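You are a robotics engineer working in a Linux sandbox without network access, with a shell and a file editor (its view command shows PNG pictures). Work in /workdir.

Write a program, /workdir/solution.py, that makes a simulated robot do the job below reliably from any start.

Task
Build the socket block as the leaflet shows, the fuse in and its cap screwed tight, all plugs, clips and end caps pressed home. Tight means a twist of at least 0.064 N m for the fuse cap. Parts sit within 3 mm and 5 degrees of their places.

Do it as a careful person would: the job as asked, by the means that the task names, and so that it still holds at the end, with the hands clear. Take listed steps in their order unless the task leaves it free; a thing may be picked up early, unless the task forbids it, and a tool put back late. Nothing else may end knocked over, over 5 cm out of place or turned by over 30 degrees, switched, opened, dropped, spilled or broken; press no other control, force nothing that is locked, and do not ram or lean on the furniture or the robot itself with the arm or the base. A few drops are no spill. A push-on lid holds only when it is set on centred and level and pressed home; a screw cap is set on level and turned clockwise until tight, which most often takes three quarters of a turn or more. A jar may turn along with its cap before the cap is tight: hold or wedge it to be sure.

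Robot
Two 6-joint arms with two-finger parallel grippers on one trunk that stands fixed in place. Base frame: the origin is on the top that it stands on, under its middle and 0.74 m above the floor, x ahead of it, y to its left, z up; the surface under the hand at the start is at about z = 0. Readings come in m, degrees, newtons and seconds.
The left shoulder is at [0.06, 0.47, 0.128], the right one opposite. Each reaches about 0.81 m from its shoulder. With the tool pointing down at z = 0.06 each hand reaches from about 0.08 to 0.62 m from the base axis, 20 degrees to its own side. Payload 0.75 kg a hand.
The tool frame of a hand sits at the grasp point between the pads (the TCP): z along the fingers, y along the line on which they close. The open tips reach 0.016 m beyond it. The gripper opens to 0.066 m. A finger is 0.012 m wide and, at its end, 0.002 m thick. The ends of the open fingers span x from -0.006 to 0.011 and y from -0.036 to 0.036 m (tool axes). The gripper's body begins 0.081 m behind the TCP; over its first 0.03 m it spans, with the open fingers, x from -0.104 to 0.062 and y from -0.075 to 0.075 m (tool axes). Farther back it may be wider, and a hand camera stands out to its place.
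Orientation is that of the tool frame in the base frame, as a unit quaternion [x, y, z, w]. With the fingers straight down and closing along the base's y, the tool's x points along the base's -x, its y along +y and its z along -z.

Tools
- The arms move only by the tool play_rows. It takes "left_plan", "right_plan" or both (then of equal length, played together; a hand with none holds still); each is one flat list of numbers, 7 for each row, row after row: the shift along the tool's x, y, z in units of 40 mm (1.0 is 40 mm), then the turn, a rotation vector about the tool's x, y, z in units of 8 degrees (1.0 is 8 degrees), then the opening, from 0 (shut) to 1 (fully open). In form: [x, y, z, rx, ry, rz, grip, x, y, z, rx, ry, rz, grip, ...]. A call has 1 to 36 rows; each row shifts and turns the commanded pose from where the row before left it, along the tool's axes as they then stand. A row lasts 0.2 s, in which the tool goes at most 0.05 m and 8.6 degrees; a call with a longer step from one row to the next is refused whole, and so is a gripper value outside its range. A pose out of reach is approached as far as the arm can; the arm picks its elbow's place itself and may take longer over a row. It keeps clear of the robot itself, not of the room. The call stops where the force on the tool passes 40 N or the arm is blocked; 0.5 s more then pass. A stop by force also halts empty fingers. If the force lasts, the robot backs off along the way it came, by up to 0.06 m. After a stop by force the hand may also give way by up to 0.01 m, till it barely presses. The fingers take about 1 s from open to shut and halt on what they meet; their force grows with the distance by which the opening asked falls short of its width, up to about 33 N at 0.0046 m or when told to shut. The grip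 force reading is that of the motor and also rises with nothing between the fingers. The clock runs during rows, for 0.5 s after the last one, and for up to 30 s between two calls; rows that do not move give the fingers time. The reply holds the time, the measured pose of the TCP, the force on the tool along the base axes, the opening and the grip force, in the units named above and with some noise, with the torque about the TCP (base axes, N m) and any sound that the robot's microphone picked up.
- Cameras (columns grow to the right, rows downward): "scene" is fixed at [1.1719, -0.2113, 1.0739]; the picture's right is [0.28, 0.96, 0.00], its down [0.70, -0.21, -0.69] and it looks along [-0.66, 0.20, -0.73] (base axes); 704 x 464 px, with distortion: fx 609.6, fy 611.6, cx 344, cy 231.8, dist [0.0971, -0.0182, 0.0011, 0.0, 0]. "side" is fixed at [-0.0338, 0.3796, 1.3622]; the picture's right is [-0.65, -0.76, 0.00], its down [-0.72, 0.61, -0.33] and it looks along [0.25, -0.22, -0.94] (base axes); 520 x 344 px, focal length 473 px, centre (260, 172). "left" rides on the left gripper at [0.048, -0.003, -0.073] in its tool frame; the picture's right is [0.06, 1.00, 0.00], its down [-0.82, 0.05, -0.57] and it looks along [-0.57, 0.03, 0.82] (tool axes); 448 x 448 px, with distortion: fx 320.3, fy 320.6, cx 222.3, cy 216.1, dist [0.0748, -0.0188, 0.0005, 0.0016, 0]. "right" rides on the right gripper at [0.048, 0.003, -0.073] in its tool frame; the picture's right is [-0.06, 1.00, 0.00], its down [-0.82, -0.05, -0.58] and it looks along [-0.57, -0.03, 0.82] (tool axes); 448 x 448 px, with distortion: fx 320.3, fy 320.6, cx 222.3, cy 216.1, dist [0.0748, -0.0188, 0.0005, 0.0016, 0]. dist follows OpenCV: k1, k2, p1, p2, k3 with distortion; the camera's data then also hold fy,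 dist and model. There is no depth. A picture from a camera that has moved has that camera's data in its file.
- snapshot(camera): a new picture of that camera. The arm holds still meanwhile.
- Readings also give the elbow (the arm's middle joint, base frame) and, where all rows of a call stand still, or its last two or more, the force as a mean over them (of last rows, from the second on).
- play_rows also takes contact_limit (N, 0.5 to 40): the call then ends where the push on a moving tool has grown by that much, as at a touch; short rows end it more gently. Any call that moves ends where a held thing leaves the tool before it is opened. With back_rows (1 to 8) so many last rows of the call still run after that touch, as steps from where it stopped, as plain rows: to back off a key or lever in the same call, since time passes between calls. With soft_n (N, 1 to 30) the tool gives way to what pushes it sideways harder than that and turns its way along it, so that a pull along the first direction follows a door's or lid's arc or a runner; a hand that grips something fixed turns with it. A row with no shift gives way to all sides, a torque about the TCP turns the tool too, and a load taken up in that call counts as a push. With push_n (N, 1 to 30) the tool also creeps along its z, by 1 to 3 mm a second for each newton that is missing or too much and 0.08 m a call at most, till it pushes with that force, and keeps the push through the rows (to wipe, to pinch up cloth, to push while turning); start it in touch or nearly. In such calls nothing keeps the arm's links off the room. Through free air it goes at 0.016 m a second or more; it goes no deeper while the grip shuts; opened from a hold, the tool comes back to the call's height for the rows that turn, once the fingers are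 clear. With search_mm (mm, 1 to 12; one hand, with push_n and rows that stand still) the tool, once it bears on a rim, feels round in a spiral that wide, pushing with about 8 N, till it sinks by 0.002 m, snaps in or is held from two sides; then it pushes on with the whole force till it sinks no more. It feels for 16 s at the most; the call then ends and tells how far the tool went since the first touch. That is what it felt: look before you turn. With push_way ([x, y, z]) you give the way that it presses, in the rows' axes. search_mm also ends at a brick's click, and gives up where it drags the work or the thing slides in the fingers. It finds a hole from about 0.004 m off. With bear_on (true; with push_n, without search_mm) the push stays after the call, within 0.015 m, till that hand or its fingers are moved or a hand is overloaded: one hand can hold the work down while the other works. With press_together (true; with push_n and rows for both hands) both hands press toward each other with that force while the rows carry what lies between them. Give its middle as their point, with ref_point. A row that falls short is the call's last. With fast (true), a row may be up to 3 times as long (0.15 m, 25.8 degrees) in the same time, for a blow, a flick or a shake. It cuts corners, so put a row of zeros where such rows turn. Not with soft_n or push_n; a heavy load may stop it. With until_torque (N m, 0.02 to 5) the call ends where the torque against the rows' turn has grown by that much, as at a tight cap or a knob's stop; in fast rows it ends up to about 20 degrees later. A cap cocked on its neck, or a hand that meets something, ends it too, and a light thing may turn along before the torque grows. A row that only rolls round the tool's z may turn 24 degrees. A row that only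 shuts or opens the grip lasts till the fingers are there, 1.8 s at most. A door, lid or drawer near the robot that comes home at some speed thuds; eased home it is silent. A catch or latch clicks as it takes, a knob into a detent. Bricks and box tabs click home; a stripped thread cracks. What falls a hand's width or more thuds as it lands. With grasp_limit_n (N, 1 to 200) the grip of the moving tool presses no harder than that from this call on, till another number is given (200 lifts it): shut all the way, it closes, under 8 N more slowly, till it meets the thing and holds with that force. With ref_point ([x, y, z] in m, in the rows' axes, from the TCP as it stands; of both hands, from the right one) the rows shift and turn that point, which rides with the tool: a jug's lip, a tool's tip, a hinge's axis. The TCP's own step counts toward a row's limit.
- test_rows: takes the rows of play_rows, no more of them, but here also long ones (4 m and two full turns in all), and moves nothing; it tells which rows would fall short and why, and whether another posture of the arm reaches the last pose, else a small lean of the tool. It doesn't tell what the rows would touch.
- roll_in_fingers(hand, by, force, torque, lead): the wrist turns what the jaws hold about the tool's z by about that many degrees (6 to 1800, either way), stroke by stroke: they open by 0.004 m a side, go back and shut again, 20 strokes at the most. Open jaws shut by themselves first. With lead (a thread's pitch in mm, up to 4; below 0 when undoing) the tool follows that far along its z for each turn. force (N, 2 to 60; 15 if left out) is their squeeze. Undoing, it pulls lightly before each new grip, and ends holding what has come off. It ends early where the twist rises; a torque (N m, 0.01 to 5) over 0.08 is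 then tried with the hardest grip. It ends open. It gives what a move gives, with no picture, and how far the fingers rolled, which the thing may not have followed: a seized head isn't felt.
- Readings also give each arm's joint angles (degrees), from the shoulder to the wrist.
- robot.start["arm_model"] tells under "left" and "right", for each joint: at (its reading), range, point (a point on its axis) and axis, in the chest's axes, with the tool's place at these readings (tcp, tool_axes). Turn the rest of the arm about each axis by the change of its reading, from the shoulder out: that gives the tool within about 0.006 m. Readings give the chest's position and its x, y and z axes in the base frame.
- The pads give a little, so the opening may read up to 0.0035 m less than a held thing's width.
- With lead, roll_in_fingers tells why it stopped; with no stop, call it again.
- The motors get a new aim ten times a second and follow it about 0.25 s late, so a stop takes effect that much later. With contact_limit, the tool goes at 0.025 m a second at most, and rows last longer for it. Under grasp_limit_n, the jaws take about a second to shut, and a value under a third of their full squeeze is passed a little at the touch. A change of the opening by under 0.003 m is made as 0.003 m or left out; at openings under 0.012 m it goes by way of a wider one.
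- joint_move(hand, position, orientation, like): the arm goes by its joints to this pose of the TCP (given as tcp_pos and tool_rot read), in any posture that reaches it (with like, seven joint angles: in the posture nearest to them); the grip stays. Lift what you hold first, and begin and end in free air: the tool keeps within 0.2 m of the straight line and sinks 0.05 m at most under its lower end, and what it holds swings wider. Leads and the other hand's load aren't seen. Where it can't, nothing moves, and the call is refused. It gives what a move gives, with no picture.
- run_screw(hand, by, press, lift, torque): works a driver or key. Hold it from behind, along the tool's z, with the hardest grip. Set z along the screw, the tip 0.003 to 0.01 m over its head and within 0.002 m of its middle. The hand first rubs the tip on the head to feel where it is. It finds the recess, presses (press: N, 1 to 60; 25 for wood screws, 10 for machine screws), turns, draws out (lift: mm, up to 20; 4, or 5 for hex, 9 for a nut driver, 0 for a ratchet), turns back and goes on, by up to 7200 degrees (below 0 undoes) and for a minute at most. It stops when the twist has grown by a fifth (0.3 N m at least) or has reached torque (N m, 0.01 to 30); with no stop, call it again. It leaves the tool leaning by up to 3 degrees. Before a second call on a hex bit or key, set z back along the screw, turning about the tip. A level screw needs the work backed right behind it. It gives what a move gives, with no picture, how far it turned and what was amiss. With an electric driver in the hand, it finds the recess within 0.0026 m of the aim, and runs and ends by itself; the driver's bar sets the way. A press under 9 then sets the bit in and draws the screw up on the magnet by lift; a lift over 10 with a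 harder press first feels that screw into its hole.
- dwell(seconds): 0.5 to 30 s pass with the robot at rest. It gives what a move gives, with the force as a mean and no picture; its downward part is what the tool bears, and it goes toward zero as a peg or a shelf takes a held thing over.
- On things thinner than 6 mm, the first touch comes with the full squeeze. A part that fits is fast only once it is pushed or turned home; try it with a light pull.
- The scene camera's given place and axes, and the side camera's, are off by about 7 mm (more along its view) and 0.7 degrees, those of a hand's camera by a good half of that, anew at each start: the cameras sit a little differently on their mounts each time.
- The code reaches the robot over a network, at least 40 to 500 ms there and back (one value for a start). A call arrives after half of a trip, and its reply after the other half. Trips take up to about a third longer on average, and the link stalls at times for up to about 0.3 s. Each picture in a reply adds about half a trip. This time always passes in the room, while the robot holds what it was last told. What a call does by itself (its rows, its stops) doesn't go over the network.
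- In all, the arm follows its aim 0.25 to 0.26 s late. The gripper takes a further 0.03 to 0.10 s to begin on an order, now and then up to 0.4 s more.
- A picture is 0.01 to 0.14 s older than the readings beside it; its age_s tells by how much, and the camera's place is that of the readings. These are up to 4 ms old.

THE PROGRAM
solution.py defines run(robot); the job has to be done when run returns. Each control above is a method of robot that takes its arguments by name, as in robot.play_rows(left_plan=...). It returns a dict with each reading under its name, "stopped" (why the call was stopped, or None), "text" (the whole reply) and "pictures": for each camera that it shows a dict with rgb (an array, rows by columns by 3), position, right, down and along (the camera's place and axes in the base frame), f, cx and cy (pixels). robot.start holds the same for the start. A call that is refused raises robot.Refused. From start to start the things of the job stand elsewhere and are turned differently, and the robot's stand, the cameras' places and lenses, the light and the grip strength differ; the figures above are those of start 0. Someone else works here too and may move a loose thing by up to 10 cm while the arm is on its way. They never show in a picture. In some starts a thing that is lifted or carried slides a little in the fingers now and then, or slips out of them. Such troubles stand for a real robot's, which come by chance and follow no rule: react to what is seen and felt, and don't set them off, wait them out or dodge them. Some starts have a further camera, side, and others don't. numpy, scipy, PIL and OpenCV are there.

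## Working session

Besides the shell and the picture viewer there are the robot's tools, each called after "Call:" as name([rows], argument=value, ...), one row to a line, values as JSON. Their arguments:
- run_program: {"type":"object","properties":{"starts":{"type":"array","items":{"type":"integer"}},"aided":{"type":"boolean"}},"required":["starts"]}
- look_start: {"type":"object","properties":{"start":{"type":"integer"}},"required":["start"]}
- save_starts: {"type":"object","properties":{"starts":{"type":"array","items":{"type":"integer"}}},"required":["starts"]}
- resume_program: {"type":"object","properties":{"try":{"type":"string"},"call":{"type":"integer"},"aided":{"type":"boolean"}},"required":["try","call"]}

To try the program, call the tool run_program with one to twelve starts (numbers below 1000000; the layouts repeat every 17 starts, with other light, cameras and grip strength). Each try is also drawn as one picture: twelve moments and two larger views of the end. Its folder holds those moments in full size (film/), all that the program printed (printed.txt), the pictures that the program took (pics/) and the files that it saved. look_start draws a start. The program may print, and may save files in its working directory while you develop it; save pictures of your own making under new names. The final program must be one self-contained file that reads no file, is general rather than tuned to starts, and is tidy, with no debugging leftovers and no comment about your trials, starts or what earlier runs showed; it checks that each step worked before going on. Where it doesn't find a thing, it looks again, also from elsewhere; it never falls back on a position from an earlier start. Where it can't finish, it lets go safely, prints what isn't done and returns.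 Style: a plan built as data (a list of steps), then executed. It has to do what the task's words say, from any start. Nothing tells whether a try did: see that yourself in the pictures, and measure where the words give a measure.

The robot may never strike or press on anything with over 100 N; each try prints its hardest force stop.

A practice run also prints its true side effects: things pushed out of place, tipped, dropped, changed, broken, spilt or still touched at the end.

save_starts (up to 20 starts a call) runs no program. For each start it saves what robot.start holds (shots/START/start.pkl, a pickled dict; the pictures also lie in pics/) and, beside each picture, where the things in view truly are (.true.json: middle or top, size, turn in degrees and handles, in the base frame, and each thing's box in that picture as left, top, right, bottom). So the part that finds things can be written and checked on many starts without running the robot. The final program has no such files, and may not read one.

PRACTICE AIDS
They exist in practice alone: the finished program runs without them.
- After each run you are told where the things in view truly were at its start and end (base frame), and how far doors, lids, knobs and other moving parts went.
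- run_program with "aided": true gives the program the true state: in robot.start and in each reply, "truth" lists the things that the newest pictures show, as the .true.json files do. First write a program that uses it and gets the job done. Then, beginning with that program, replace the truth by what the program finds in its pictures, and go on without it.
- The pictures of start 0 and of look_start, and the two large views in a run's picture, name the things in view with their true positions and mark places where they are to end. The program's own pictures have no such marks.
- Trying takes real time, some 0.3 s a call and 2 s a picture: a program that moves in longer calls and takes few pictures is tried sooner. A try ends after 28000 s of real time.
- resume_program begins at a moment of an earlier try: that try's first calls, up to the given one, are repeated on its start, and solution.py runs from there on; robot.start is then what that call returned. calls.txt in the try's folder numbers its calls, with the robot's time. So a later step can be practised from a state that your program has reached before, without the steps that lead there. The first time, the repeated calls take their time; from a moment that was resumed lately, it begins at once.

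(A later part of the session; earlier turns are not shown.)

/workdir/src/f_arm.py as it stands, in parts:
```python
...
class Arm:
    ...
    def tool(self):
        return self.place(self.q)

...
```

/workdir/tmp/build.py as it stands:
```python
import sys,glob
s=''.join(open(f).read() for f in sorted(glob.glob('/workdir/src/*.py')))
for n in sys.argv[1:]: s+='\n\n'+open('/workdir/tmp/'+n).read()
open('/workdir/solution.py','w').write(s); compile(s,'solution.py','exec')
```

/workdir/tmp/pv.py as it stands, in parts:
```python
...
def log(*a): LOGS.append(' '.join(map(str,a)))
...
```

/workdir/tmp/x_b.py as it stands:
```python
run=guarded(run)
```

```bash
cd /workdir; grep "regrasp\|on pad\|slide to\|TROUBLE\|lowered\|=== step\|RESULT" runs/027_start34/log.txt | awk '/=== step 1 /,/=== step 7/' | cut -c1-190 | head -150
```

```text
[116] === step 1 switch module t 256.5
[133] lowered switch module [ 0.09 -0.42 -0.02  0.12 -0.06 -0.04]
[137] regrasp <fill 0.58 edges 0.73/233 q 2.04 lead 0> [ 0.25 -0.    0.74  0.    0.07  0.  ] width 41.3 rail [-1.12 -0.2  -0.25] bend 79
[143]   on pad 0.0 [ 0.09 -3.48 -0.39 -0.13  0.02 -0.07]
[144]   slide to -169.1 0.0 0.5 [ 0.73 -5.    0.07 -1.04  0.56  0.04] [-8.6, -21.7, 2.6]
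[145]   slide to -179.1 0.6 0.5 [ 1.91  0.51 -0.12  0.2  -0.13 -0.13] [7.4, 11.8, 0.8]
[149]   on pad -0.8 [-1.05 -1.7   0.15  0.47 -0.06 -0.21]
[150]   slide to -169.1 -0.8 0.5 [-0.77 -5.   -0.17 -0.7   0.59  0.14] [-7.9, -19.8, 2.7]
[151]   slide to -179.1 -1.7 0.5 [ 0.46 -0.18 -0.09  0.06 -0.14 -0.12] [7.5, 10.0, -0.9]
[155]   on pad 0.8 [ 0.87 -3.17 -0.3   0.05 -0.14 -0.13]
[156]   slide to -169.1 0.8 0.5 [-0.98 -5.1  -0.27 -0.62  0.49 -0.01] [-7.9, -18.9, 3.8]
[157]   slide to -179.1 -0.3 0.5 [ 0.76 -0.56 -0.17 -0.03 -0.2   0.05] [5.3, 10.4, 0.0]
[164]   on pad -0.4 [-0.13 -2.68  0.07  0.46 -0.18  0.05]
[165]   slide to -169.1 -0.4 0.5 [-0.46 -4.87 -0.03 -0.77  0.34  0.17] [-9.1, -19.5, 3.7]
[166]   slide to -179.1 -0.9 0.5 [ 1.63 -0.09 -0.11  0.2  -0.14 -0.2 ] [5.5, 11.2, 0.4]
[171]   on pad -0.6 [-1.03 -2.39 -0.33  0.21  0.07  0.18]
[172]   slide to -169.1 -0.6 0.5 [-0.66 -4.87 -0.23 -0.77  0.34  0.17] [-8.4, -19.0, 1.4]
[173]   slide to -179.1 -1.3 0.5 [ 0.97 -1.49 -0.37 -0.29 -0.   -0.22] [5.1, 10.6, -2.0]
[176]   on pad 1.4 [ 1.85 -2.81 -0.33  0.11  0.13 -0.01]
[177]   slide to -169.1 1.4 0.5 [ 0.23  0.24 -0.38 -0.11 -0.01 -0.12] [-0.3, -5.0, 3.9]
[178]   slide to -164.1 1.4 1 [-0.5   1.83 -0.16  0.64 -0.09 -0.2 ] [-4.4, -12.1, 2.7]
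[179]   slide to -137.0 0 1.0 [ 0.75  0.1   0.01  0.53 -0.14  0.06] [-2.6, -13.2, 1.8]
[180]   slide to -111.7 0 1.0 [1.03 0.15 0.03 0.49 0.03 0.02] [-3.2, -13.9, -0.9]
[181]   slide to -86.4 0 1.0 [ 0.84  0.74 -0.11  0.45 -0.11  0.06] [-3.9, -14.7, 0.7]
[182]   slide to -69.3 0 1.0 [ 0.79  0.39 -0.06  0.4  -0.2   0.23] [-6.2, -17.7, 0.4]
[190] RESULT switch module False [  -0.69 -194.74   -0.28   -0.11   -0.03    0.17]
[201]   slide to -44.8 0 1.0 [-0.43  0.75 -0.32 -0.24 -0.06  0.12] [6.8, -19.4, 1.8]
[202]   slide to -19.2 0 1.0 [-0.52  0.12 -0.06  0.05 -0.06  0.13] [6.0, -17.2, 2.3]
[203]   slide to 6.0 0 1.0 [-0.32  0.49 -0.21 -0.08  0.02 -0.11] [4.8, -13.2, 1.3]
[204]   slide to 31.4 0 1.0 [-0.33  1.32 -0.27  0.04  0.01 -0.04] [5.6, -12.9, 2.1]
[205]   slide to 57.8 0 1.0 [-0.44  1.45 -0.25 -0.09 -0.07  0.02] [5.5, -12.6, 2.6]
[206]   slide to 84.2 0 1.0 [-0.34  0.88 -0.25 -0.22 -0.31  0.08] [3.6, -12.5, 2.8]
[207]   slide to 110.0 0 1.0 [-0.09 -0.37 -0.36 -0.05  0.11 -0.13] [1.0, -7.8, 0.9]
[208]   slide to 126.0 0 1.0 [-0.46 -0.34  0.03 -0.24 -0.38 -0.1 ] [5.9, -14.7, 0.4]
[216] RESULT switch module False [-0.06  0.72  0.09  0.05 -0.05  0.05]
[216] === step 2 white outlet t 419.2
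[234] lowered white outlet [-0.16  0.42  0.31  0.01 -0.05  0.17]
[253] lowered white outlet [ 0.47 -0.06  0.29  0.   -0.32  0.17]
[257] regrasp <fill 0.29 edges 0.48/228 q 1.24 lead 0> [ 0.11  0.    0.46  0.   -0.03 -0.  ] width 41.0 rail [-1.6   0.76 -0.2 ] bend 91
[260]   on pad 0.0 [-0.07 -3.26 -0.1  -0.08  0.08  0.14]
[261]   slide to -169.1 0.0 0.5 [ 0.74 -6.75  0.36 -1.05  0.    0.25] [-7.9, -20.2, 6.9]
[262]   slide to -179.1 0.8 0.5 [ 0.91 -1.84  0.15 -0.24 -0.25 -0.02] [6.3, 9.7, 1.0]
[266]   on pad 0.8 [ 0.28 -3.14 -0.13  0.25 -0.07 -0.17]
[267]   slide to -169.1 0.8 0.5 [ 0.84 -6.64  0.35 -1.06  0.01  0.41] [-10.0, -21.4, 6.1]
[268]   slide to -179.1 1.7 0.5 [ 1.86 -0.42  0.32  0.   -0.32  0.14] [6.0, 9.7, 0.1]
[271]   on pad -0.8 [ 0.33 -1.8   0.04  0.02 -0.34 -0.18]
[272]   slide to -169.1 -0.8 0.5 [ 1.53 -6.86  0.44 -0.97  0.09  0.09] [-8.6, -23.4, 6.5]
[273]   slide to -179.1 0.7 0.5 [ 1.52 -0.53  0.02 -0.07 -0.25 -0.19] [7.2, 9.2, -0.2]
[279]   on pad -0.8 [-1.47 -3.24  0.21  0.09 -0.09 -0.01]
[280]   slide to -169.1 -0.8 0.5 [ 0.05 -6.66  0.45 -1.06  0.17  0.41] [-10.2, -22.0, 5.2]
[281]   slide to -179.1 -0.8 0.5 [ 0.33 -2.16  0.02 -0.08 -0.08  0.15] [5.8, 9.3, -1.6]
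[286]   on pad -0.8 [-1.47 -3.17 -0.01 -0.    0.16  0.3 ]
[287]   slide to -169.1 -0.8 0.5 [-0.13 -6.18  0.56 -1.23  0.32  0.56] [-10.5, -21.4, 6.0]
[288]   slide to -179.1 -1.0 0.5 [ 1.49 -1.67  0.24 -0.33 -0.    0.38] [7.2, 8.4, -0.5]
[292]   on pad -0.6 [-0.89 -3.06 -0.11  0.09  0.08 -0.18]
[293]   slide to -169.1 -0.6 0.5 [ 0.33 -6.38  0.43 -0.98  0.25  0.25] [-9.1, -19.7, 6.1]
[294]   slide to -179.1 -0.3 0.5 [ 0.67 -1.65  0.11  0.   -0.16 -0.01] [5.3, 8.7, -0.3]
[297]   on pad 1.2 [ 2.11 -3.73  0.    0.09 -0.24 -0.02]
[298]   slide to -169.1 1.2 0.5 [ 0.73  0.02  0.01  0.19 -0.2  -0.05] [-5.6, -9.1, 2.0]
[299]   slide to -164.1 1.2 1 [ 0.76  1.85 -0.09  0.28 -0.14 -0.07] [-5.0, -9.9, 2.1]
[300]   slide to -137.2 0 1.0 [ 1.25  1.12  0.32  0.33 -0.26  0.15] [-3.5, -10.9, 0.1]
[301]   slide to -110.9 0 1.0 [ 1.2   1.16  0.22  0.39 -0.38  0.03] [-2.7, -12.3, 0.9]
[302]   slide to -84.6 0 1.0 [ 0.83  0.98  0.25  0.35 -0.41  0.21] [-2.6, -9.7, 1.6]
[303]   slide to -58.5 0 1.0 [ 1.37  1.5   0.28  0.71 -0.18  0.04] [-4.3, -14.0, 1.1]
[304]   slide to -31.8 0 1.0 [ 1.25  1.62  0.3   0.11 -0.31  0.11] [-4.6, -11.3, 1.1]
[305]   slide to -8.8 0 1.0 [ 1.25  0.98  0.22  0.39 -0.12  0.13] [-6.0, -18.1, 1.2]
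[314] RESULT white outlet False [ -0.52 -81.94  -0.17   0.08   0.08  -0.03]
[322]   slide to 17.7 0 1.0 [ 0.53  0.88 -0.23  0.32  0.2   0.07] [5.3, -12.9, 0.6]
[323]   slide to 43.7 0 1.0 [ 0.37  0.29 -0.18  0.44  0.03 -0.11] [5.5, -12.9, 0.7]
[324]   slide to 69.2 0 1.0 [ 0.57  0.39  0.01  0.55  0.19 -0.06] [5.1, -11.9, 0.0]
[325]   slide to 76.0 0 1.0 [ 0.4   0.4   0.08  0.29  0.12 -0.04] [4.4, -13.4, -0.5]
[333] RESULT white outlet False [ 0.32  1.27 -0.03  0.06  0.1   0.  ]
[333] === step 3 grey outlet t 618.0
[352] lowered grey outlet [-0.12 -0.13 -0.78 -0.11 -0.03 -0.04]
[356] regrasp <fill 0.25 edges 0.51/229 q 1.26 lead 0> [ 1.37 -0.   -0.59 -0.   -0.07 -0.  ] width 41.0 rail [-1.6   0.43 -0.28] bend 90
[363]   on pad 0.0 [ 0.05 -4.31 -0.3  -0.05 -0.05 -0.11]
[364]   slide to -169.1 0.0 0.5 [ 0.43 -6.36 -0.09 -1.12  0.44  0.32] [-8.8, -21.6, 5.2]
[365]   slide to -179.1 0.3 0.5 [ 1.03 -1.03 -0.11 -0.14  0.04  0.05] [5.6, 8.6, -0.3]
[369]   on pad -0.8 [-0.6  -3.29  0.05  0.37 -0.11 -0.09]
[370]   slide to -169.1 -0.8 0.5 [ 0.42 -6.44 -0.2  -0.95  0.29  0.33] [-8.9, -20.9, 4.7]
[371]   slide to -179.1 -0.4 0.5 [ 1.38 -1.63 -0.11 -0.05 -0.04  0.06] [7.2, 10.9, 0.0]
[374]   on pad 0.8 [ 1.51 -2.42 -0.22  0.03  0.03 -0.11]
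[375]   slide to -169.1 0.8 0.5 [ 0.94 -6.22  0.14 -1.11  0.12  0.31] [-9.2, -19.4, 4.9]
[376]   slide to -179.1 1.8 0.5 [ 0.03 -1.6  -0.17 -0.21 -0.22 -0.11] [5.2, 8.8, -1.2]
[379]   on pad 0.6 [ 0.49 -2.8  -0.35  0.28 -0.04 -0.26]
[380]   slide to -169.1 0.6 0.5 [ 0.68 -6.37  0.26 -0.8   0.46  0.16] [-10.0, -20.1, 6.1]
[381]   slide to -179.1 1.2 0.5 [-0.21  0.22  0.01  0.04 -0.29 -0.11] [5.7, 10.6, 0.8]
[383]   on pad -1.2 [-1.07 -3.01 -0.22  0.04  0.02 -0.35]
[384]   slide to -169.1 -1.2 0.5 [ 1.12 -6.35  0.2  -0.94  0.28 -0.16] [-8.7, -18.0, 3.6]
[385]   slide to -179.1 -0.2 0.5 [ 0.97 -3.15 -0.09 -0.31  0.04  0.21] [6.4, 9.3, -0.8]
[391]   on pad 0.8 [ 1.93 -2.1  -0.31 -0.05 -0.05  0.04]
[392]   slide to -169.1 0.8 0.5 [ 1.16  0.14 -0.48 -0.11 -0.02 -0.15] [-4.4, -9.4, 2.2]
[393]   slide to -164.1 0.8 1 [ 0.81  1.49 -0.15 -0.01 -0.13 -0.17] [-2.9, -9.3, 0.6]
[394]   slide to -137.6 0 1.0 [ 1.79  1.01 -0.11  0.44 -0.14  0.07] [-3.9, -10.7, 2.8]
[395]   slide to -111.4 0 1.0 [ 1.64  1.41  0.14  0.25 -0.2   0.17] [-1.1, -9.8, 1.7]
[396]   slide to -84.9 0 1.0 [ 1.44  0.94  0.1   0.23 -0.4   0.11] [-2.1, -13.3, 1.0]
[397]   slide to -58.9 0 1.0 [ 1.18  0.06  0.3   0.44 -0.33  0.19] [-2.9, -15.0, 1.9]
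[398]   slide to -33.7 0 1.0 [ 1.3  -0.09  0.42  0.48 -0.26  0.15] [-3.5, -15.4, 0.7]
[399]   slide to -12.4 0 1.0 [ 1.23  0.03  0.17  0.03 -0.2   0.14] [-6.1, -18.0, 0.0]
[408] RESULT grey outlet False [ -0.53 -36.92  -0.09  -0.08   0.01  -0.27]
[417]   slide to 12.4 0 1.0 [ 0.43  1.85 -0.22  0.09 -0.03 -0.07] [5.9, -13.7, 1.3]
[418]   slide to 26.0 0 1.0 [ 0.52  0.53 -0.27 -0.17 -0.28 -0.02] [6.0, -16.1, 0.7]
[426] RESULT grey outlet False [ 0.08  1.62 -0.01  0.2   0.04 -0.35]
[426] === step 4 red outlet t 771.6
[449] lowered red outlet [ 0.17 -0.18  0.5  -0.2  -0.07  0.22]
[469] lowered red outlet [ 0.08  0.14 -0.2   0.2  -0.16 -0.34]
[473] regrasp <fill 0.62 edges 0.44/228 q 1.50 lead 0> [-0.02  0.   -0.3   0.    0.37  0.  ] width 41.0 rail [-1.58  0.7  -0.22] bend 91
[476]   on pad 0.0 [ 0.17 -2.41 -0.02  0.07 -0.08  0.02]
[477]   slide to -169.1 0.0 0.5 [ 0.82 -4.93  0.36 -0.59  0.19  0.38] [-8.2, -18.5, 4.8]
[478]   slide to -179.1 0.8 0.5 [ 0.44 -1.32  0.11 -0.18 -0.16  0.34] [6.0, 8.7, -0.2]
[480]   on pad -0.6 [-0.11 -3.   -0.1  -0.   -0.17 -0.06]
[481]   slide to -169.1 -0.6 0.5 [ 1.12 -5.03  0.16 -0.59  0.19  0.14] [-8.6, -19.3, 6.3]
[482]   slide to -179.1 0.5 0.5 [ 0.57 -0.44  0.23 -0.35 -0.01  0.17] [7.6, 10.3, -0.1]
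[484]   on pad -0.8 [-0.93 -2.53 -0.03  0.07  0.08 -0.14]
[485]   slide to -169.1 -0.8 0.5 [ 1.28 -4.92  0.23 -0.99  0.08  0.29] [-8.6, -18.3, 3.8]
[486]   slide to -179.1 0.5 0.5 [ 0.57 -1.86  0.22 -0.43  0.07  0.01] [6.9, 9.3, -0.8]
[490]   on pad 1.0 [ 0.38 -3.53 -0.12 -0.02  0.    0.02]
[491]   slide to -169.1 1.0 0.5 [-0.28 -4.73  0.36 -0.59  0.19  0.3 ] [-7.1, -16.0, 6.5]
[492]   slide to -179.1 0.7 0.5 [-1.16 -2.33  0.2  -0.1  -0.07  0.19] [7.1, 9.0, -1.1]
[497]   on pad 1.2 [ 1.19 -3.71  0.09 -0.01 -0.16 -0.14]
[498]   slide to -169.1 1.2 0.5 [ 0.14 -4.83  0.38 -0.75  0.18  0.13] [-8.1, -18.2, 4.2]
[499]   slide to -179.1 1.3 0.5 [ 0.31 -0.17  0.12  0.   -0.49 -0.14] [6.3, 9.1, 0.1]
[502]   on pad -0.8 [-0.53 -3.04  0.27  0.07  0.08 -0.14]
[503]   slide to -169.1 -0.8 0.5 [ 1.13 -4.82 -0.02 -0.66  0.1   0.06] [-9.1, -17.9, 5.3]
[504]   slide to -179.1 0.3 0.5 [ 1.61 -1.66  0.2  -0.27  0.08 -0.15] [4.7, 7.2, -0.9]
[509]   on pad -1.6 [-1.13 -3.54 -0.03  0.07  0.08 -0.38]
[510]   slide to -169.1 -1.6 0.5 [ 0.83 -5.02 -0.02 -0.65  0.09 -0.18] [-7.5, -18.0, 5.2]
[511]   slide to -179.1 -0.8 0.5 [ 0.21 -1.46  0.18 -0.1   0.09  0.11] [5.8, 9.5, 0.1]
[516]   on pad 1.0 [ 1.78 -2.91 -0.01 -0.01 -0.16  0.02]
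[517]   slide to -169.1 1.0 0.5 [ 0.97  0.53  0.07  0.24  0.05 -0.01] [-6.4, -9.4, -0.8]
[518]   slide to -164.1 1.0 1 [ 0.84  1.88  0.02  0.18 -0.07 -0.2 ] [-4.5, -10.2, -1.7]
[519]   slide to -137.2 0 1.0 [ 1.47  1.38  0.3   0.56 -0.18  0.04] [-3.3, -9.9, -0.5]
[520]   slide to -110.6 0 1.0 [ 1.62  0.1   0.31  0.69 -0.21  0.09] [-5.0, -11.6, 1.0]
[521]   slide to -85.3 0 1.0 [ 1.46  1.23  0.5   0.68 -0.42 -0.14] [-5.4, -12.4, 0.8]
[522]   slide to -58.8 0 1.0 [ 1.57  0.82  0.47  0.48 -0.3  -0.08] [-5.6, -13.0, 1.0]
[523]   slide to -32.9 0 1.0 [ 1.6   1.69  0.73  0.45 -0.17 -0.3 ] [-5.1, -15.2, 0.5]
[524]   slide to -24.0 0 1.0 [ 1.57  1.15  0.48  0.38 -0.12  0.03] [-5.8, -15.9, -1.5]
[533] RESULT red outlet False [ 0.16  0.34 -0.16 -0.1   0.02 -0.18]
[533] === step 5 charger module t 942.0
[551] lowered charger module [-0.01 -0.4   0.16  0.18 -0.16 -0.18]
[555] regrasp <fill 0.57 edges 0.51/245 q 1.59 lead 0> [-0.56  0.    0.21  0.   -0.05 -0.  ] width 41.0 rail [-1.6   1.01 -0.26] bend 91
[558]   on pad 0.0 [ 0.56 -3.45 -0.03 -0.17 -0.12  0.18]
[559]   slide to -169.1 0.0 0.5 [ 0.74 -5.67  0.48 -1.07  0.22  0.61] [-9.2, -20.9, 6.0]
[560]   slide to -179.1 0.7 0.5 [ 1.54 -0.65  0.06 -0.09 -0.19  0.35] [6.9, 10.4, 0.5]
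[563]   on pad -0.4 [ 0.79 -2.21  0.01  0.41 -0.34  0.2 ]
[564]   slide to -169.1 -0.4 0.5 [ 2.06 -5.88  0.1  -0.59  0.25  0.63] [-10.3, -21.7, 4.3]
[565]   slide to -179.1 1.6 0.5 [ 1.39  0.05  0.11  0.15 -0.1   0.03] [6.7, 9.6, -1.2]
[571]   on pad -0.4 [-0.6  -2.65 -0.19  0.24 -0.02  0.2 ]
[572]   slide to -169.1 -0.4 0.5 [ 0.92 -5.85  0.37 -0.9   0.06  0.3 ] [-8.8, -19.5, 4.7]
[573]   slide to -179.1 0.5 0.5 [ 1.02 -1.14  0.05 -0.   -0.27 -0.13] [6.7, 9.2, 0.0]
```

```bash
cd /workdir; cat tmp/t10.py; sed -n 1,25p src/c_models.py; grep -n "def make_module" -A28 src/c_models.py; cat src/d_view.py | sed -n 60,233p
```

```text
exec(open('/workdir/tmp/pv.py').read())
def vec(s): return [np.array(x.split(),float) for x in re.findall(r'\[([-\d\. e]+)\]',s)]
ims=[]
for name in sys.argv[1:]:
    r=Run(name); ys=[vec(l.split('] ',1)[1])[0] for l in r.log if re.search(r'inspect 1 \w+ (module|outlet) ',l) and 'tester' not in l]
    rails=[vec(l.split('] ',1)[1])[1] for l in r.log if 'regrasp' in l]
    print(name,'inspect',np.median(ys,0),'rail',np.median(rails,0))
    c=r.calls('regrasp')[2]; k=[int(l.split()[3]) for l in r.log if '=== step' in l and int(l[1:l.index(']')])<c][-1]
    job=r.job(k-1); part=job.named(PLAN[k+1].part); part.T=None; arm=job.arms[1]
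    v=r.view(job,c-1,False); arm.held=part
    tool=arm.tool; P=job.rail@shift(y=MOUTH-9)@TRACK; part.grasp=inv(P)@tool
    job.develop(job.locate(v))
    f=Sighting(part.kind,P,*job.evidence(part,[v]),(8,5,3,2),spread(2,2,0.1,0.1,0.1,2))
    g=Sighting(part.kind,f.T,*job.evidence(part,[v]),(8,5,3,2),spread(2,2,2,1,1,2))
    print('   ',f,gap(f.T,P),g,gap(g.T,P),'in tool',(inv(v.pose@inv(arm.mount))@g.T)[:3,3],'rail',gap(job.rail,np.eye(4))[[0,1,5]])
    ims.append(draw(v,[Trace(v,v.pose,part.kind.shape,f.T).search(3),Trace(v,v.pose,RAIL,job.rail,job.bodies()).search(3),Trace(v,v.pose,BOARD,np.eye(4),job.bodies()+[(RAIL,job.rail)]).search(3)],1.2,0.7))
mont(ims[:3],3)


# ---------------------------------------------------------------- the kit

FLOOR = 18.0
BOARD_TOP = 10.0
FUSE_STORED, FUSE_SEATED = shift(60, -375, 28), shift(10.2, 0, 20)


def make_board():
    board = Shape(2.5).box((-109.7, -419.5, 0), (209.4, 419.5, BOARD_TOP), weight=0.6, foot=0)
    board.box((-31.9, -234.9, BOARD_TOP), (31.9, -170.2, FLOOR), foot=0)
    board.box((-31.9, 170, BOARD_TOP), (31.9, 181.9, 16.1), foot=0)
    for x, y in itertools.product((-40.1, 60.9), (-142.9, 107.1)):
        board.box((x, y, BOARD_TOP), (x + 10, y + 35.8, 16.1), foot=0)
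    holders = (((-65, -5), -375, 13.9, 13.9, 20.2, 4.3, 4.3), ((60,), -375, 11.9, 11.9, 26.2, 3.9, 3.9),
               ((-75, -20, 35, 90), -300, 16.9, 12.9, 26.2, 6.9, 4.6), ((-55, 40), 265, 25.9, 14, 20.2, 15.8, 4.8),
               ((-60, 25, 110), 355, 23, 23, 33.2, 9.5, 9.5))
    for xs, y, half_x, half_y, top, hole_x, hole_y in holders:
        for x in xs:
            board.box((x - half_x, y - half_y, BOARD_TOP), (x + half_x, y + half_y, top), foot=0)
            board.rect(x - hole_x, x + hole_x, y - hole_y, y + hole_y, top)
    return board.done()


        pixels = np.asarray(pixels, np.float32)
        flat = pixels.reshape(-1, 2)
        rows = -(-len(flat) // 512)
        padded = np.zeros((rows * 512, 2), np.float32)
        padded[:len(flat)] = flat
        out = cv2.remap(self.image if image is None else image, padded.reshape(rows, 512, 2), None,
                        cv2.INTER_LINEAR, borderMode=cv2.BORDER_REPLICATE)
        return out.reshape(rows * 512, -1)[:len(flat)].reshape(pixels.shape[:-1] + out.shape[2:])


class Trace:
    """The edge points of one body that a view should show, and the picture's edges that go with them."""

    def __init__(self, view, camera, shape, T, blockers=()):
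        eye = camera[:3, 3]
        local, weight, outward = shape.facing(apply(inv(T), eye))
        points = apply(T, local)
        pixels, depth = view.project(points, camera)
        keep = np.flatnonzero((weight > 0) & (depth > 20) & view.shows(pixels))
        keep = keep[~hidden(points[keep], eye, [(shape, T), *blockers, *view.blockers])]
        along = view.project(points[keep] + 0.1 * shape.t[keep] @ T[:3, :3].T, camera)[0] - pixels[keep]
        size = np.linalg.norm(along, axis=1) * 10 * shape.length[keep]
        self.view, self.index, self.local, self.pixels = view, keep, local[keep], pixels[keep]
        self.along = unit(along)
        self.normal = self.along[:, ::-1] * (1, -1)
        self.weight = weight[keep] * np.minimum(size / 5, 1.5)
        outer = view.project(points[keep] + 0.1 * outward[keep] @ T[:3, :3].T, camera)[0] - self.pixels
        self.outline = outward[keep].any(1)
        self.normal[(outer * self.normal).sum(1) < 0] *= -1
        self.offset = self.strength = np.zeros(len(keep))

    def search(self, span):
        """Finds the likeliest edge within span pixels along each point's normal."""
        if not len(self.index):
            return self
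        steps = np.arange(-span - 2, span + 3, dtype=float)
        line = self.pixels[:, None, :] + steps[None, :, None] * self.normal[:, None, :]
        taps = line[:, :, None, :] + np.array([-1.6, 0, 1.6])[:, None] * self.along[:, None, None, :]
        profile = self.view.sample(taps).mean(2)
        slope = np.linalg.norm(profile[:, 2:] - profile[:, :-2], axis=2)
        contrast = slope / (profile[:, 1:-1].mean(2) + 60) * self.view.shows(line[:, 1:-1])
        mid, before, after = slope[:, 1:-1], slope[:, :-2], slope[:, 2:]
        peak = (mid >= before) & (mid > after) & (contrast[:, 1:-1] > 0.03)
        merit = np.minimum(contrast[:, 1:-1], 0.3) ** 0.6 * np.exp(-0.5 * (steps[2:-2] / (0.6 * span)) ** 2) * peak
        rows, best = np.arange(len(merit)), merit.argmax(1)
        a, b, c = before[rows, best], mid[rows, best], after[rows, best]
        self.offset = steps[2:-2][best] + np.clip(0.5 * (a - c) / np.minimum(a - 2 * b + c, -1e-6), -0.5, 0.5)
        self.strength = np.clip(contrast[rows, best + 1] / 0.12, 0, 1) * peak[rows, best]
        return self

    def equations(self, camera, T):
        """Misses in pixels, and their change with a step of the body and with one of the camera."""
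        points = apply(T, self.local)
        pixels, depth = self.view.project(points, camera)
        miss = ((pixels - self.pixels) * self.normal).sum(1) - self.offset
        flat = (pixels - self.view.centre) / self.view.f
        g = np.c_[self.normal, -(self.normal * flat).sum(1)] * (self.view.f[0] / depth)[:, None] @ camera[:3, :3].T
        by_body = np.c_[g, np.radians(np.cross(points - T[:3, 3], g))]
        by_camera = -np.c_[g, np.radians(np.cross(points - camera[:3, 3], g))]
        return miss, by_body, by_camera

    def support(self, tolerance=1.2):
        """The length of edge that the picture confirms, in points of weight one."""
        return float((self.weight * np.minimum(1, 2 * self.strength) * np.exp(-0.5 * (self.offset / tolerance) ** 2)).sum())


def spread(*sigmas):
    return np.diag(np.square(np.array(sigmas, float)))


def carried(cov, source, target):
    """The covariance of a step about the point source, as one about the point target."""
    M = np.eye(6)
    M[:3, 3:] = np.radians(np.cross(np.eye(3), target - source)).T
    return M @ cov @ M.T


class Node:
    """A pose that a fit may change: it starts at its prior, and without a covariance it is fixed."""

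    def __init__(self, T, cov=None, prior=None):
        self.T, self.cov = T, cov
        self.prior = T if prior is None else prior
        self.info = None if cov is None else np.linalg.inv(cov)
        self.support = self.expected = 0.0

    @property
    def share(self):
        return self.support / max(self.expected, 1.0)


def fit(terms, spans=(8, 5, 3, 2), blockers=()):
    """Lays the edges of bodies on those in pictures. A term is (view, camera node, shape, body node)."""
    nodes = list({id(n): n for term in terms for n in (term[1], term[3]) if n.info is not None}.values())
    slot = {id(n): slice(6 * i, 6 * i + 6) for i, n in enumerate(nodes)}
    H = np.eye(6 * len(nodes))
    for span in (*spans, None):
        traces = []
        for view, camera, shape, body in terms:
            others = [(s, b.T) for v, _, s, b in terms if v is view and s is not shape]
            traces.append(Trace(view, camera.T, shape, body.T, [*others, *blockers]).search(span or 3))
        for scale in (0.7, 0.4, 0.3) if span and nodes else ():
            H, b = np.zeros_like(H), np.zeros(len(H))
            for node in nodes:
                s = slot[id(node)]
                H[s, s] += node.info
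                b[s] += node.info @ gap(node.prior, node.T)
            for trace, (_, camera, _, body) in zip(traces, terms):
                miss, by_body, by_camera = trace.equations(camera.T, body.T)
                w = trace.weight * trace.strength / (1 + (miss / (scale * span)) ** 2) ** 2 / (0.6 + 0.1 * span * span)
                moving = [(slot[id(n)], J) for n, J in ((body, by_body), (camera, by_camera)) if id(n) in slot]
                for s, J in moving:
                    b[s] -= J.T @ (w * miss)
                    for s2, J2 in moving:
                        H[s, s2] += (J.T * w) @ J2
            step = np.linalg.solve(H, b)
            for node in nodes:
                node.T = moved(node.T, step[slot[id(node)]])
    cov = np.linalg.inv(H)
    for node in {id(n): n for term in terms for n in (term[1], term[3])}.values():
        mine = [t for t, term in zip(traces, terms) if node is term[1] or node is term[3]]
        node.support, node.expected = sum(t.support() for t in mine), sum(t.weight.sum() for t in mine)
        if id(node) in slot:
            node.cov = cov[slot[id(node)], slot[id(node)]]
    return traces


def edge_maps(view, border):
    """Edge contrast of the picture in eight directions, widened for a coarse search, with an empty border."""
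    image = cv2.GaussianBlur(view.image, (0, 0), 0.8)
    gx, gy = cv2.Sobel(image, -1, 1, 0) / 4, cv2.Sobel(image, -1, 0, 1) / 4
    xx, xy, yy = (gx * gx).sum(2), (gx * gy).sum(2), (gy * gy).sum(2)
    contrast = np.minimum(np.sqrt(xx + yy) / (image.mean(2) + 60), 0.2) / 0.2
    direction = np.arctan2(2 * xy, xx - yy)
    maps = []
    for k in range(8):
        layer = contrast * np.maximum(np.cos(direction - k * np.pi / 4), 0) ** 3 * view.free
        layer = cv2.GaussianBlur(cv2.dilate(layer.astype(np.float32), np.ones((3, 3))), (0, 0), 1.2)
        maps.append(np.pad((layer - 0.7 * cv2.blur(layer, (25, 25))) * view.free, border))
    return np.array(maps)


def best_shifts(maps, traces, radius, count=1):
    """The shifts in pixels that best lay the traces on edge maps with a border of that radius, as (merit, shift)."""
    pixels, normal, weight = (np.concatenate([getattr(t, k) for t in traces]) for k in ("pixels", "normal", "weight"))
    if weight.sum() < 5:
        return []
    layer = np.round(np.arctan2(normal[:, 1], normal[:, 0]) * 8 / np.pi).astype(int) % 8
    total = np.zeros((2 * radius + 1, 2 * radius + 1), np.float32)
    for (u, v), k, w in zip(np.round(pixels).astype(int), layer, weight):
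        total += w * maps[k, v:v + 2 * radius + 1, u:u + 2 * radius + 1]
    out = []
    for _ in range(count):
        v, u = np.unravel_index(total.argmax(), total.shape)
        out.append((float(total[v, u] / weight.sum()), np.array([u - radius, v - radius], float)))
        cv2.circle(total, (int(u), int(v)), 6, -1e3, -1)
    return out


def find_camera(view, camera, cov, bodies, blockers=()):
    """The camera's pose from fixed bodies, searched widely round a guess."""
    guesses, maps = [], edge_maps(view, 60)
    for roll, lift in itertools.product((-5, -2.5, 0, 2.5, 5), (-12, 0, 12)):
        trial = shift(z=lift) @ camera @ turn(EZ, roll)
        traces = [Trace(view, trial, s, T, [b for b in [*bodies, *blockers] if b[0] is not s]) for s, T in bodies]
        for merit, (du, dv) in best_shifts(maps, traces, 60, 2):
            guesses.append((merit, trial @ pose(rotv(np.degrees([dv, -du, 0]) / (1.15 * view.f[0])))))
    best = Node(camera, cov)
    for _, guess in sorted(guesses, key=lambda g: -g[0])[:5]:
        node = Node(guess, cov, camera)
        fit([(view, node, s, Node(T)) for s, T in bodies], (10, 7, 5, 3), blockers)
        if node.support > best.support:
            best = node
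    return best
```

```bash
cd /workdir; export OMP_NUM_THREADS=1; python3 tmp/build.py dev.py x_b.py; cat tmp/ld.py tmp/lib.py | head -60; ls runs/027_start34/pics | sed -n 50,75p | tr '\n' ' '; python3 tmp/t10.py 027_start34 027_start30 027_start29
```

```text
import sys,types,builtins,pickle,glob,os
os.chdir('/workdir')
exec(open('/workdir/tmp/lib.py').read())
builtins.GL=globals()
def load(path):
    u=pickle.Unpickler(open(path,'rb')); u.persistent_load=lambda i: None if i=='robot' else KINDS[i]
    return u.load()[1]
import glob,pickle,json,time,sys,os
for f in sorted(glob.glob('/workdir/src/*.py')): exec(compile(open(f).read(),f,'exec'))
np.set_printoptions(precision=2,suppress=True,linewidth=170)
def draw(view,traces,scale=2,gamma=0.8,crop=None):
    im=(255*(np.clip(view.image,0,255)/255)**gamma).astype(np.uint8)[:,:,::-1]
    im=cv2.resize(im,None,fx=scale,fy=scale,interpolation=cv2.INTER_CUBIC)
    for t in traces:
        for p,o,s in zip(t.pixels,t.offset,t.strength):
            c=(0,255,0) if s>0 and abs(o)<0.8 else (0,255,255) if s>0 and abs(o)<2 else (0,0,255)
            q=(p+0.5)*scale-0.5
            cv2.circle(im,(int(round(q[0]*8)),int(round(q[1]*8))),8 if scale>=2 else 5,c,-1,cv2.LINE_AA,3)
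    if crop is not None:
        c,r=crop; im=cv2.getRectSubPix(im,(int(2*r*scale),int(2*r*scale)),(float(c[0]*scale),float(c[1]*scale)))
    return im
def mont(ims,nc,name='tmp/a.png',labels=None):
    ims=[np.ascontiguousarray(i) for i in ims]
    if labels is not None:
        for i,s in zip(ims,labels): cv2.putText(i,str(s),(4,16),0,0.5,(255,0,255),2)
    while len(ims)%nc: ims.append(ims[0]*0)
    cv2.imwrite('/workdir/'+name,np.vstack([np.hstack(ims[i:i+nc]) for i in range(0,len(ims),nc)]))
class Counted:
    """makes Shape.count repeatable for finite differences"""
    def __init__(s,build): s.build=build; s.counts=None
    def __call__(s,P,fresh=False):
        orig=Shape.count
        if fresh or s.counts is None:
            s.counts=[]
            def c(self,l): n=orig(self,l); s.counts.append(n); return n
        else:
            it=iter(s.counts)
            def c(self,l): return next(it)
        Shape.count=c
        try: return s.build(P)
        finally: Shape.count=orig
def bundle(build,P,sig,terms,spans=(5,3,2),blockers=lambda v:(),verbose=True):
    """build(P)->{name:shape}; terms: (view,camnode,shape name,body node). Optimises P and the nodes."""
    B=Counted(build); names=[k for k in P if sig.get(k,sig['*'])>0]; P0=dict(P); P=dict(P)
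    nodes=list({id(n):n for t in terms for n in (t[1],t[3]) if n.info is not None}.values())
    m=len(names); slot={id(n):np.arange(m+6*i,m+6*i+6) for i,n in enumerate(nodes)}; N=m+6*len(nodes)
    byview={}
    for t in terms: byview.setdefault(id(t[0]),[]).append(t)
    for span in spans:
        S=B(P,True); D={k:B({**P,k:P[k]+0.05}) for k in names}
        dep={n:[k for k in names if not(np.array_equal(D[k][n].p,S[n].p) and np.array_equal(D[k][n].radius,S[n].radius))] for n in S}
        data=[]
        for view,cam,n,body in terms:
            tr=Trace(view,cam.T,S[n],body.T,[(S[t[2]],t[3].T) for t in byview[id(view)] if t[3] is not body or t[2]!=n]+list(blockers(view))).search(span)
            if not len(tr.index): data.append(None); continue
            miss,Jb,Jc=tr.equations(cam.T,body.T); eye=apply(inv(body.T),cam.T[:3,3]); gl=Jb[:,:3]@body.T[:3,:3]
            Js=[((D[k][n].facing(eye)[0][tr.index]-tr.local)*gl).sum(1)/0.05 for k in dep[n]]
            Js=[np.where(abs(j)>30,0,j) for j in Js]
            J=[np.array(Js).T.reshape(len(miss),-1)]; idx=[np.array([names.index(k) for k in dep[n]],int)]
            for nd,JJ in ((body,Jb),(cam,Jc)):
060_right.png 064_right.json 064_right.png 069_left.json 069_left.png 072_left.json 072_left.png 074_left.json 074_left.png 077_left.json 077_left.png 079_left.json 079_left.png 088_left.json 088_left.png 092_left.json 092_left.png 094_right.json 094_right.png 102_right.json 102_right.png 1041_right.json 1041_right.png 1043_right.json 1043_right.png 1045_right.json 027_start34 inspect [-0.18 -0.01  0.69 -0.06  0.14  0.04] rail [-1.47  1.03 -0.21]
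    <fill 0.27 edges 0.52/231 q 1.30 lead 0> [-0.38 -1.16 -0.04  0.    0.01  0.84] <fill 0.30 edges 0.71/212 q 1.72 lead 0> [-0.4  -0.79 -1.3  -0.14  0.16 -0.09] in tool [ 4.76  0.15 19.66] rail [-1.17  0.91 -0.13]
027_start30 inspect [-0.66  0.08  0.33 -0.11  0.1   0.06] rail [-1.41  0.85 -0.11]
    <fill 0.24 edges 0.43/230 q 1.11 lead 0> [ 0.01  0.66 -0.06 -0.01  0.   -0.19] <fill 0.25 edges 0.43/219 q 1.11 lead 0> [-0.14  0.73 -0.36 -0.02  0.49 -0.06] in tool [ 1.77 -2.19 18.2 ] rail [-0.93  0.75 -0.16]
027_start29 inspect [-0.08  0.07 -0.04  0.09  0.08 -0.04] rail [-1.6   0.53 -0.04]
    <fill 0.26 edges 0.35/223 q 0.97 lead 0> [ 0.8  -0.44  0.01 -0.01 -0.01  0.84] <fill 0.29 edges 0.69/205 q 1.67 lead 0> [ 1.99 -0.93 -1.65 -0.7   0.03 -0.25] in tool [ 2.73  0.28 18.5 ] rail [-1.6   0.94 -0.11]
```

View /workdir/tmp/a.png

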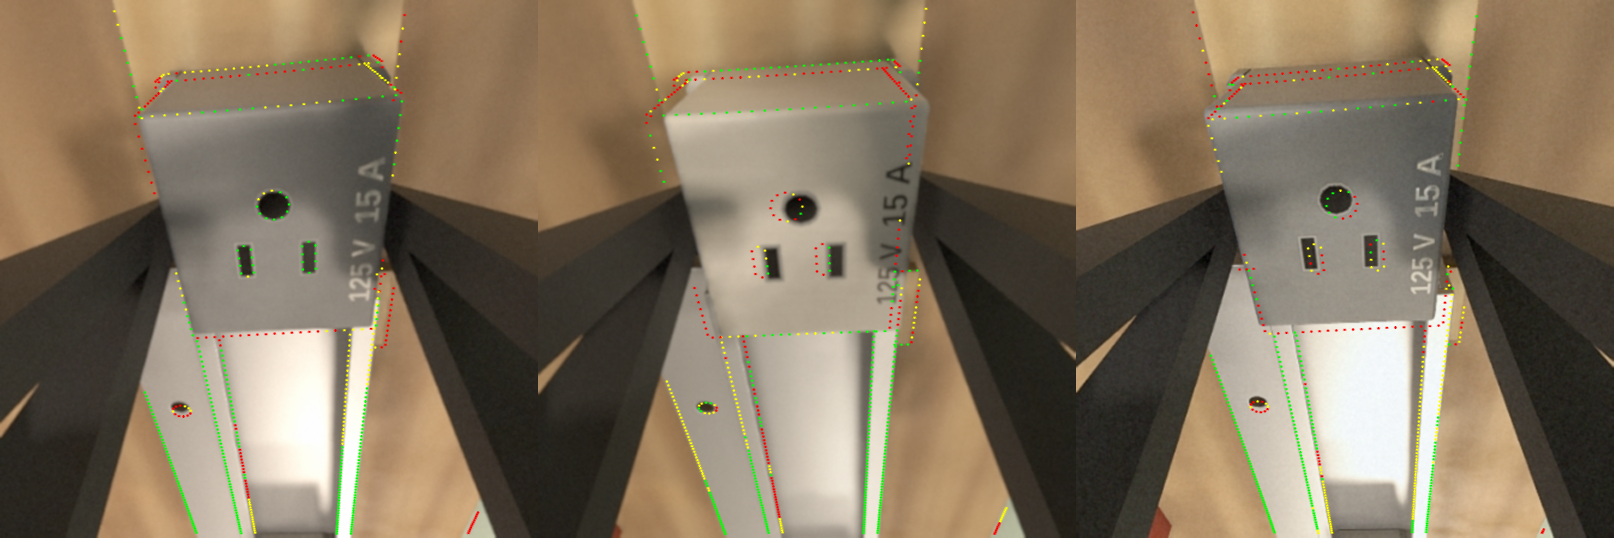

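```bash
cd /workdir; cat > tmp/th2.py <<'EOF'
import sys,glob,re
import numpy as np
np.set_printoptions(precision=1,suppress=True,linewidth=200,sign='+')
def vec(s): return [np.array(x.split(),float) for x in re.findall(r'\[([-\d\. e]+)\]',s)]
def railx(r,y): return r[0]-y*np.radians(r[2])
for f in sorted(sum((glob.glob(f'/workdir/runs/{r}/log.txt') for r in sys.argv[1:]),[])):
    print(f.split('/')[-2]); cur=None; before=None
    for l in open(f,errors='ignore'):
        body=l.split('] ',1)[-1]
        if body.startswith('regrasp'): cur=dict(rail=vec(body)[1],n=0,before=before,xs=[])
        elif cur and body.startswith('  on pad'): cur['n']+=1; cur['pad']=vec(body)[0][0]; cur['xs']=[]
        elif cur and body.startswith('  slide to'):
            w=body.split(); y=float(w[2]); x=float(w[3]); v=vec(body)[0]; cur['xs'].append((y+v[1],x+v[0]))
        elif body.startswith('measure') and ('module' in body or 'outlet' in body):
            v=vec(body); before=v[2]
            if cur and cur['xs'] and v[1][1]>-150:
                y,x=cur['xs'][-1]; r=cur['rail']
                print(f"  n{cur['n']:2d} pad{cur['pad']:+.1f} | rail@mouth before {railx(cur['before'],-175) if cur['before'] is not None else 0:+.1f} regrasp {railx(r,-175):+.1f} after {railx(v[2],-175):+.1f} | tool@pad {cur['pad']+railx(r,-175):+.1f} | end y{y:+4.0f} tool {x+railx(r,y):+.1f} seen {v[1][0]+railx(v[2],y):+.1f} rail {railx(v[2],y):+.1f}",r,v[2])
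            cur=None
EOF
python3 tmp/th2.py '027_start3[0-5]' 027_start29
```

```text
027_start29
  n 1 pad+0.0 | rail@mouth before +0.0 regrasp -1.2 after -0.2 | tool@pad -1.1 | end y -18 tool -1.8 seen -1.1 rail -0.5 [-1.6 +0.  +0.1] [-0.5 +0.2 +0.1]
  n 2 pad-0.7 | rail@mouth before -0.4 regrasp -1.7 after -0.9 | tool@pad -2.4 | end y -15 tool -2.4 seen -1.2 rail -0.8 [-1.6 +0.5 -0. ] [-0.8 +0.8 -0. ]
  n 1 pad+0.2 | rail@mouth before -1.2 regrasp -1.8 after -1.1 | tool@pad -1.6 | end y -15 tool -2.1 seen -1.4 rail -0.9 [-1.6 +0.5 -0.1] [-0.9 +0.6 -0.1]
  n 1 pad+0.3 | rail@mouth before -0.9 regrasp -1.6 after -1.0 | tool@pad -1.2 | end y -23 tool -2.2 seen -1.2 rail -0.9 [-1.6 +0.6 +0. ] [-0.8 +0.6 -0.1]
  n 1 pad+0.4 | rail@mouth before -1.0 regrasp -2.0 after -1.2 | tool@pad -1.5 | end y -73 tool -2.1 seen -1.2 rail -1.0 [-1.6 +0.7 -0.1] [-0.8 +0.8 -0.1]
  n 1 pad+0.3 | rail@mouth before -1.2 regrasp -1.9 after -1.0 | tool@pad -1.5 | end y-123 tool -2.3 seen -1.0 rail -1.0 [-1.6 +0.8 -0.1] [-0.9 +0.9 -0.1]
027_start30
  n10 pad+2.5 | rail@mouth before +0.0 regrasp -1.6 after +0.0 | tool@pad +0.9 | end y -59 tool +0.3 seen -0.6 rail -0.3 [-1.6 +0.5 +0. ] [-0.4 +0.8 +0.1]
  n 8 pad+2.1 | rail@mouth before -0.5 regrasp -1.6 after -0.7 | tool@pad +0.5 | end y -61 tool +0.3 seen -1.0 rail -0.8 [-1.4 +0.6 -0.1] [-0.8 +0.6 +0. ]
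  n 3 pad+1.8 | rail@mouth before -1.1 regrasp -2.1 after -1.1 | tool@pad -0.4 | end y-119 tool +0.2 seen -1.1 rail -1.0 [-1.2 +0.5 -0.3] [-0.8 +0.9 -0.1]
  n 8 pad+1.7 | rail@mouth before -0.7 regrasp -1.8 after -0.7 | tool@pad -0.1 | end y -62 tool +0.4 seen -1.4 rail -0.8 [-1.3 +1.2 -0.2] [-0.8 +1.1 +0. ]
  n 1 pad+0.0 | rail@mouth before -0.2 regrasp -0.2 after -0.6 | tool@pad -0.2 | end y -73 tool -1.4 seen -1.3 rail -0.7 [-0.5 +1.3 +0.1] [-0.8 +1.  +0.1]
  n 7 pad+2.3 | rail@mouth before -0.6 regrasp -2.2 after -1.1 | tool@pad +0.1 | end y-124 tool +0.3 seen -1.3 rail -1.0 [-1.6 +0.8 -0.2] [-0.7 +1.1 -0.1]
027_start31
  n 1 pad+0.3 | rail@mouth before +0.0 regrasp +0.4 after +0.1 | tool@pad +0.7 | end y +82 tool +0.0 seen -0.6 rail +0.1 [+0.3 +0.5 +0. ] [+0.1 +0.4 +0. ]
  n 3 pad+1.3 | rail@mouth before +0.1 regrasp -1.3 after -0.7 | tool@pad +0.0 | end y -13 tool +0.0 seen -0.6 rail -0.0 [-0.6 +0.6 -0.2] [+0.  +0.7 -0.2]
  n10 pad+2.2 | rail@mouth before -0.6 regrasp -1.5 after -0.3 | tool@pad +0.7 | end y -12 tool +0.5 seen -0.6 rail +0.1 [-0.4 +0.4 -0.4] [+0.1 +0.9 -0.1]
  n 8 pad+2.4 | rail@mouth before -0.2 regrasp -1.8 after -0.9 | tool@pad +0.6 | end y -24 tool +0.1 seen -0.9 rail -0.3 [-0.7 +0.6 -0.4] [-0.2 +0.9 -0.2]
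  n 7 pad+1.5 | rail@mouth before -0.9 regrasp -0.3 after +0.5 | tool@pad +1.2 | end y -74 tool +1.3 seen +0.2 rail +0.7 [+0.1 +1.2 -0.1] [+0.9 +1.2 -0.1]
  n 6 pad+1.5 | rail@mouth before +0.5 regrasp -0.5 after +0.8 | tool@pad +1.0 | end y-124 tool +1.2 seen +0.1 rail +0.8 [-0.1 +1.2 -0.1] [+0.9 +1.1 -0.1]
027_start32
  n 1 pad+0.5 | rail@mouth before +0.0 regrasp -0.1 after -0.1 | tool@pad +0.4 | end y+126 tool -1.2 seen -0.4 rail +0.1 [+0.1 -0.1 -0.1] [-0.  -0.1 -0. ]
  n 5 pad+1.4 | rail@mouth before -0.1 regrasp -1.8 after -0.6 | tool@pad -0.4 | end y -14 tool -1.8 seen -0.8 rail -0.3 [-1.3 -0.3 -0.2] [-0.2 +0.4 -0.1]
  n 1 pad-0.3 | rail@mouth before -1.3 regrasp -2.4 after -0.9 | tool@pad -2.7 | end y -14 tool -1.4 seen -0.5 rail -0.3 [-1.2 +0.5 -0.4] [-0.2 +0.8 -0.2]
  n 1 pad+0.2 | rail@mouth before -1.0 regrasp -2.2 after -0.8 | tool@pad -2.0 | end y -23 tool -1.4 seen -0.8 rail -0.3 [-1.4 +0.6 -0.3] [-0.3 +0.9 -0.2]
  n 1 pad+0.5 | rail@mouth before -0.8 regrasp -0.8 after -1.3 | tool@pad -0.3 | end y -73 tool -0.3 seen -0.8 rail -0.8 [-0.3 +1.  -0.1] [-0.5 +0.9 -0.3]
  n 3 pad+1.4 | rail@mouth before -1.3 regrasp -2.8 after -1.3 | tool@pad -1.4 | end y-123 tool -2.0 seen -1.1 rail -1.2 [-1.5 +0.7 -0.4] [-0.8 +0.8 -0.2]
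027_start33
  n 5 pad+1.0 | rail@mouth before +0.0 regrasp -2.2 after -1.2 | tool@pad -1.2 | end y +57 tool -0.8 seen -1.2 rail -0.6 [-1.  +1.1 -0.4] [-0.7 +0.8 -0.1]
  n 4 pad+0.7 | rail@mouth before -1.5 regrasp -2.0 after -1.1 | tool@pad -1.2 | end y -16 tool -0.9 seen -0.7 rail -0.9 [-1.6 +0.6 -0.1] [-0.9 +0.5 -0.1]
  n 4 pad+2.1 | rail@mouth before -0.7 regrasp -1.3 after +0.1 | tool@pad +0.7 | end y -15 tool +0.0 seen -0.6 rail -0.5 [-1.1 -0.1 -0.1] [-0.5 -0.  +0.2]
  n 5 pad+1.8 | rail@mouth before +0.4 regrasp -0.7 after -0.9 | tool@pad +1.1 | end y -23 tool -0.6 seen -1.4 rail -0.8 [-0.8 -0.1 +0. ] [-0.8 +0.5 -0. ]
  n 8 pad+1.8 | rail@mouth before -0.9 regrasp -2.2 after -1.2 | tool@pad -0.3 | end y -73 tool -0.5 seen -1.1 rail -0.9 [-1.5 +0.4 -0.2] [-0.7 +0.9 -0.1]
  n 8 pad+0.9 | rail@mouth before -1.2 regrasp -2.1 after -1.0 | tool@pad -1.1 | end y-123 tool -0.9 seen -1.5 rail -0.9 [-1.6 +0.6 -0.1] [-0.6 +1.  -0.1]
027_start34
  n 6 pad+1.9 | rail@mouth before +0.0 regrasp -1.9 after -1.2 | tool@pad -0.0 | end y -69 tool -0.6 seen -1.3 rail -1.0 [-1.1 -0.2 -0.2] [-0.8 +0.8 -0.1]
  n 7 pad+2.1 | rail@mouth before -1.3 regrasp -2.2 after -0.6 | tool@pad -0.1 | end y  -8 tool -0.4 seen -1.1 rail -0.6 [-1.6 +0.8 -0.2] [-0.6 +1.  -0. ]
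  n 6 pad+1.9 | rail@mouth before -0.9 regrasp -2.5 after -0.6 | tool@pad -0.5 | end y -12 tool -0.4 seen -1.3 rail -0.7 [-1.6 +0.4 -0.3] [-0.7 +0.9 +0. ]
  n 8 pad+1.8 | rail@mouth before -0.5 regrasp -2.3 after -0.9 | tool@pad -0.5 | end y -23 tool -0.1 seen -0.7 rail -0.9 [-1.6 +0.7 -0.2] [-0.9 +1.2 -0. ]
  n 9 pad+1.6 | rail@mouth before -0.9 regrasp -2.4 after -1.4 | tool@pad -0.8 | end y -74 tool -0.5 seen -1.3 rail -1.0 [-1.6 +1.  -0.3] [-0.8 +1.2 -0.2]
  n 9 pad+1.4 | rail@mouth before -1.4 regrasp -1.6 after -0.5 | tool@pad -0.2 | end y-123 tool +0.2 seen -0.8 rail -0.4 [-1.1 +1.2 -0.2] [-0.2 +1.3 -0.1]
027_start35
  n 2 pad+0.5 | rail@mouth before +0.0 regrasp -1.4 after -1.1 | tool@pad -0.9 | end y -81 tool -1.6 seen -1.3 rail -1.1 [-1.2 +0.3 -0.1] [-1.  +0.8 -0. ]
  n 1 pad-0.3 | rail@mouth before -1.3 regrasp -1.9 after -1.1 | tool@pad -2.2 | end y -21 tool -1.8 seen -1.3 rail -0.9 [-1.6 +0.6 -0.1] [-0.9 +0.7 -0.1]
  n 1 pad+1.1 | rail@mouth before -1.1 regrasp -2.1 after -1.2 | tool@pad -1.0 | end y -18 tool -1.8 seen -0.7 rail -0.9 [-1.6 +0.8 -0.2] [-0.9 +0.8 -0.1]
  n 1 pad+0.2 | rail@mouth before -1.1 regrasp -1.8 after -0.9 | tool@pad -1.6 | end y -23 tool -1.9 seen -1.4 rail -0.8 [-1.6 +0.4 -0.1] [-0.7 +0.7 -0.1]
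  n 1 pad+0.6 | rail@mouth before -0.9 regrasp -2.1 after -1.2 | tool@pad -1.5 | end y -74 tool -1.8 seen -1.3 rail -1.1 [-1.6 +0.8 -0.1] [-1.  +0.8 -0.1]
  n 1 pad-0.2 | rail@mouth before -1.2 regrasp -1.8 after -1.2 | tool@pad -2.0 | end y-124 tool -1.9 seen -1.3 rail -1.1 [-1.6 +0.9 -0.1] [-0.9 +0.9 -0.1]
```

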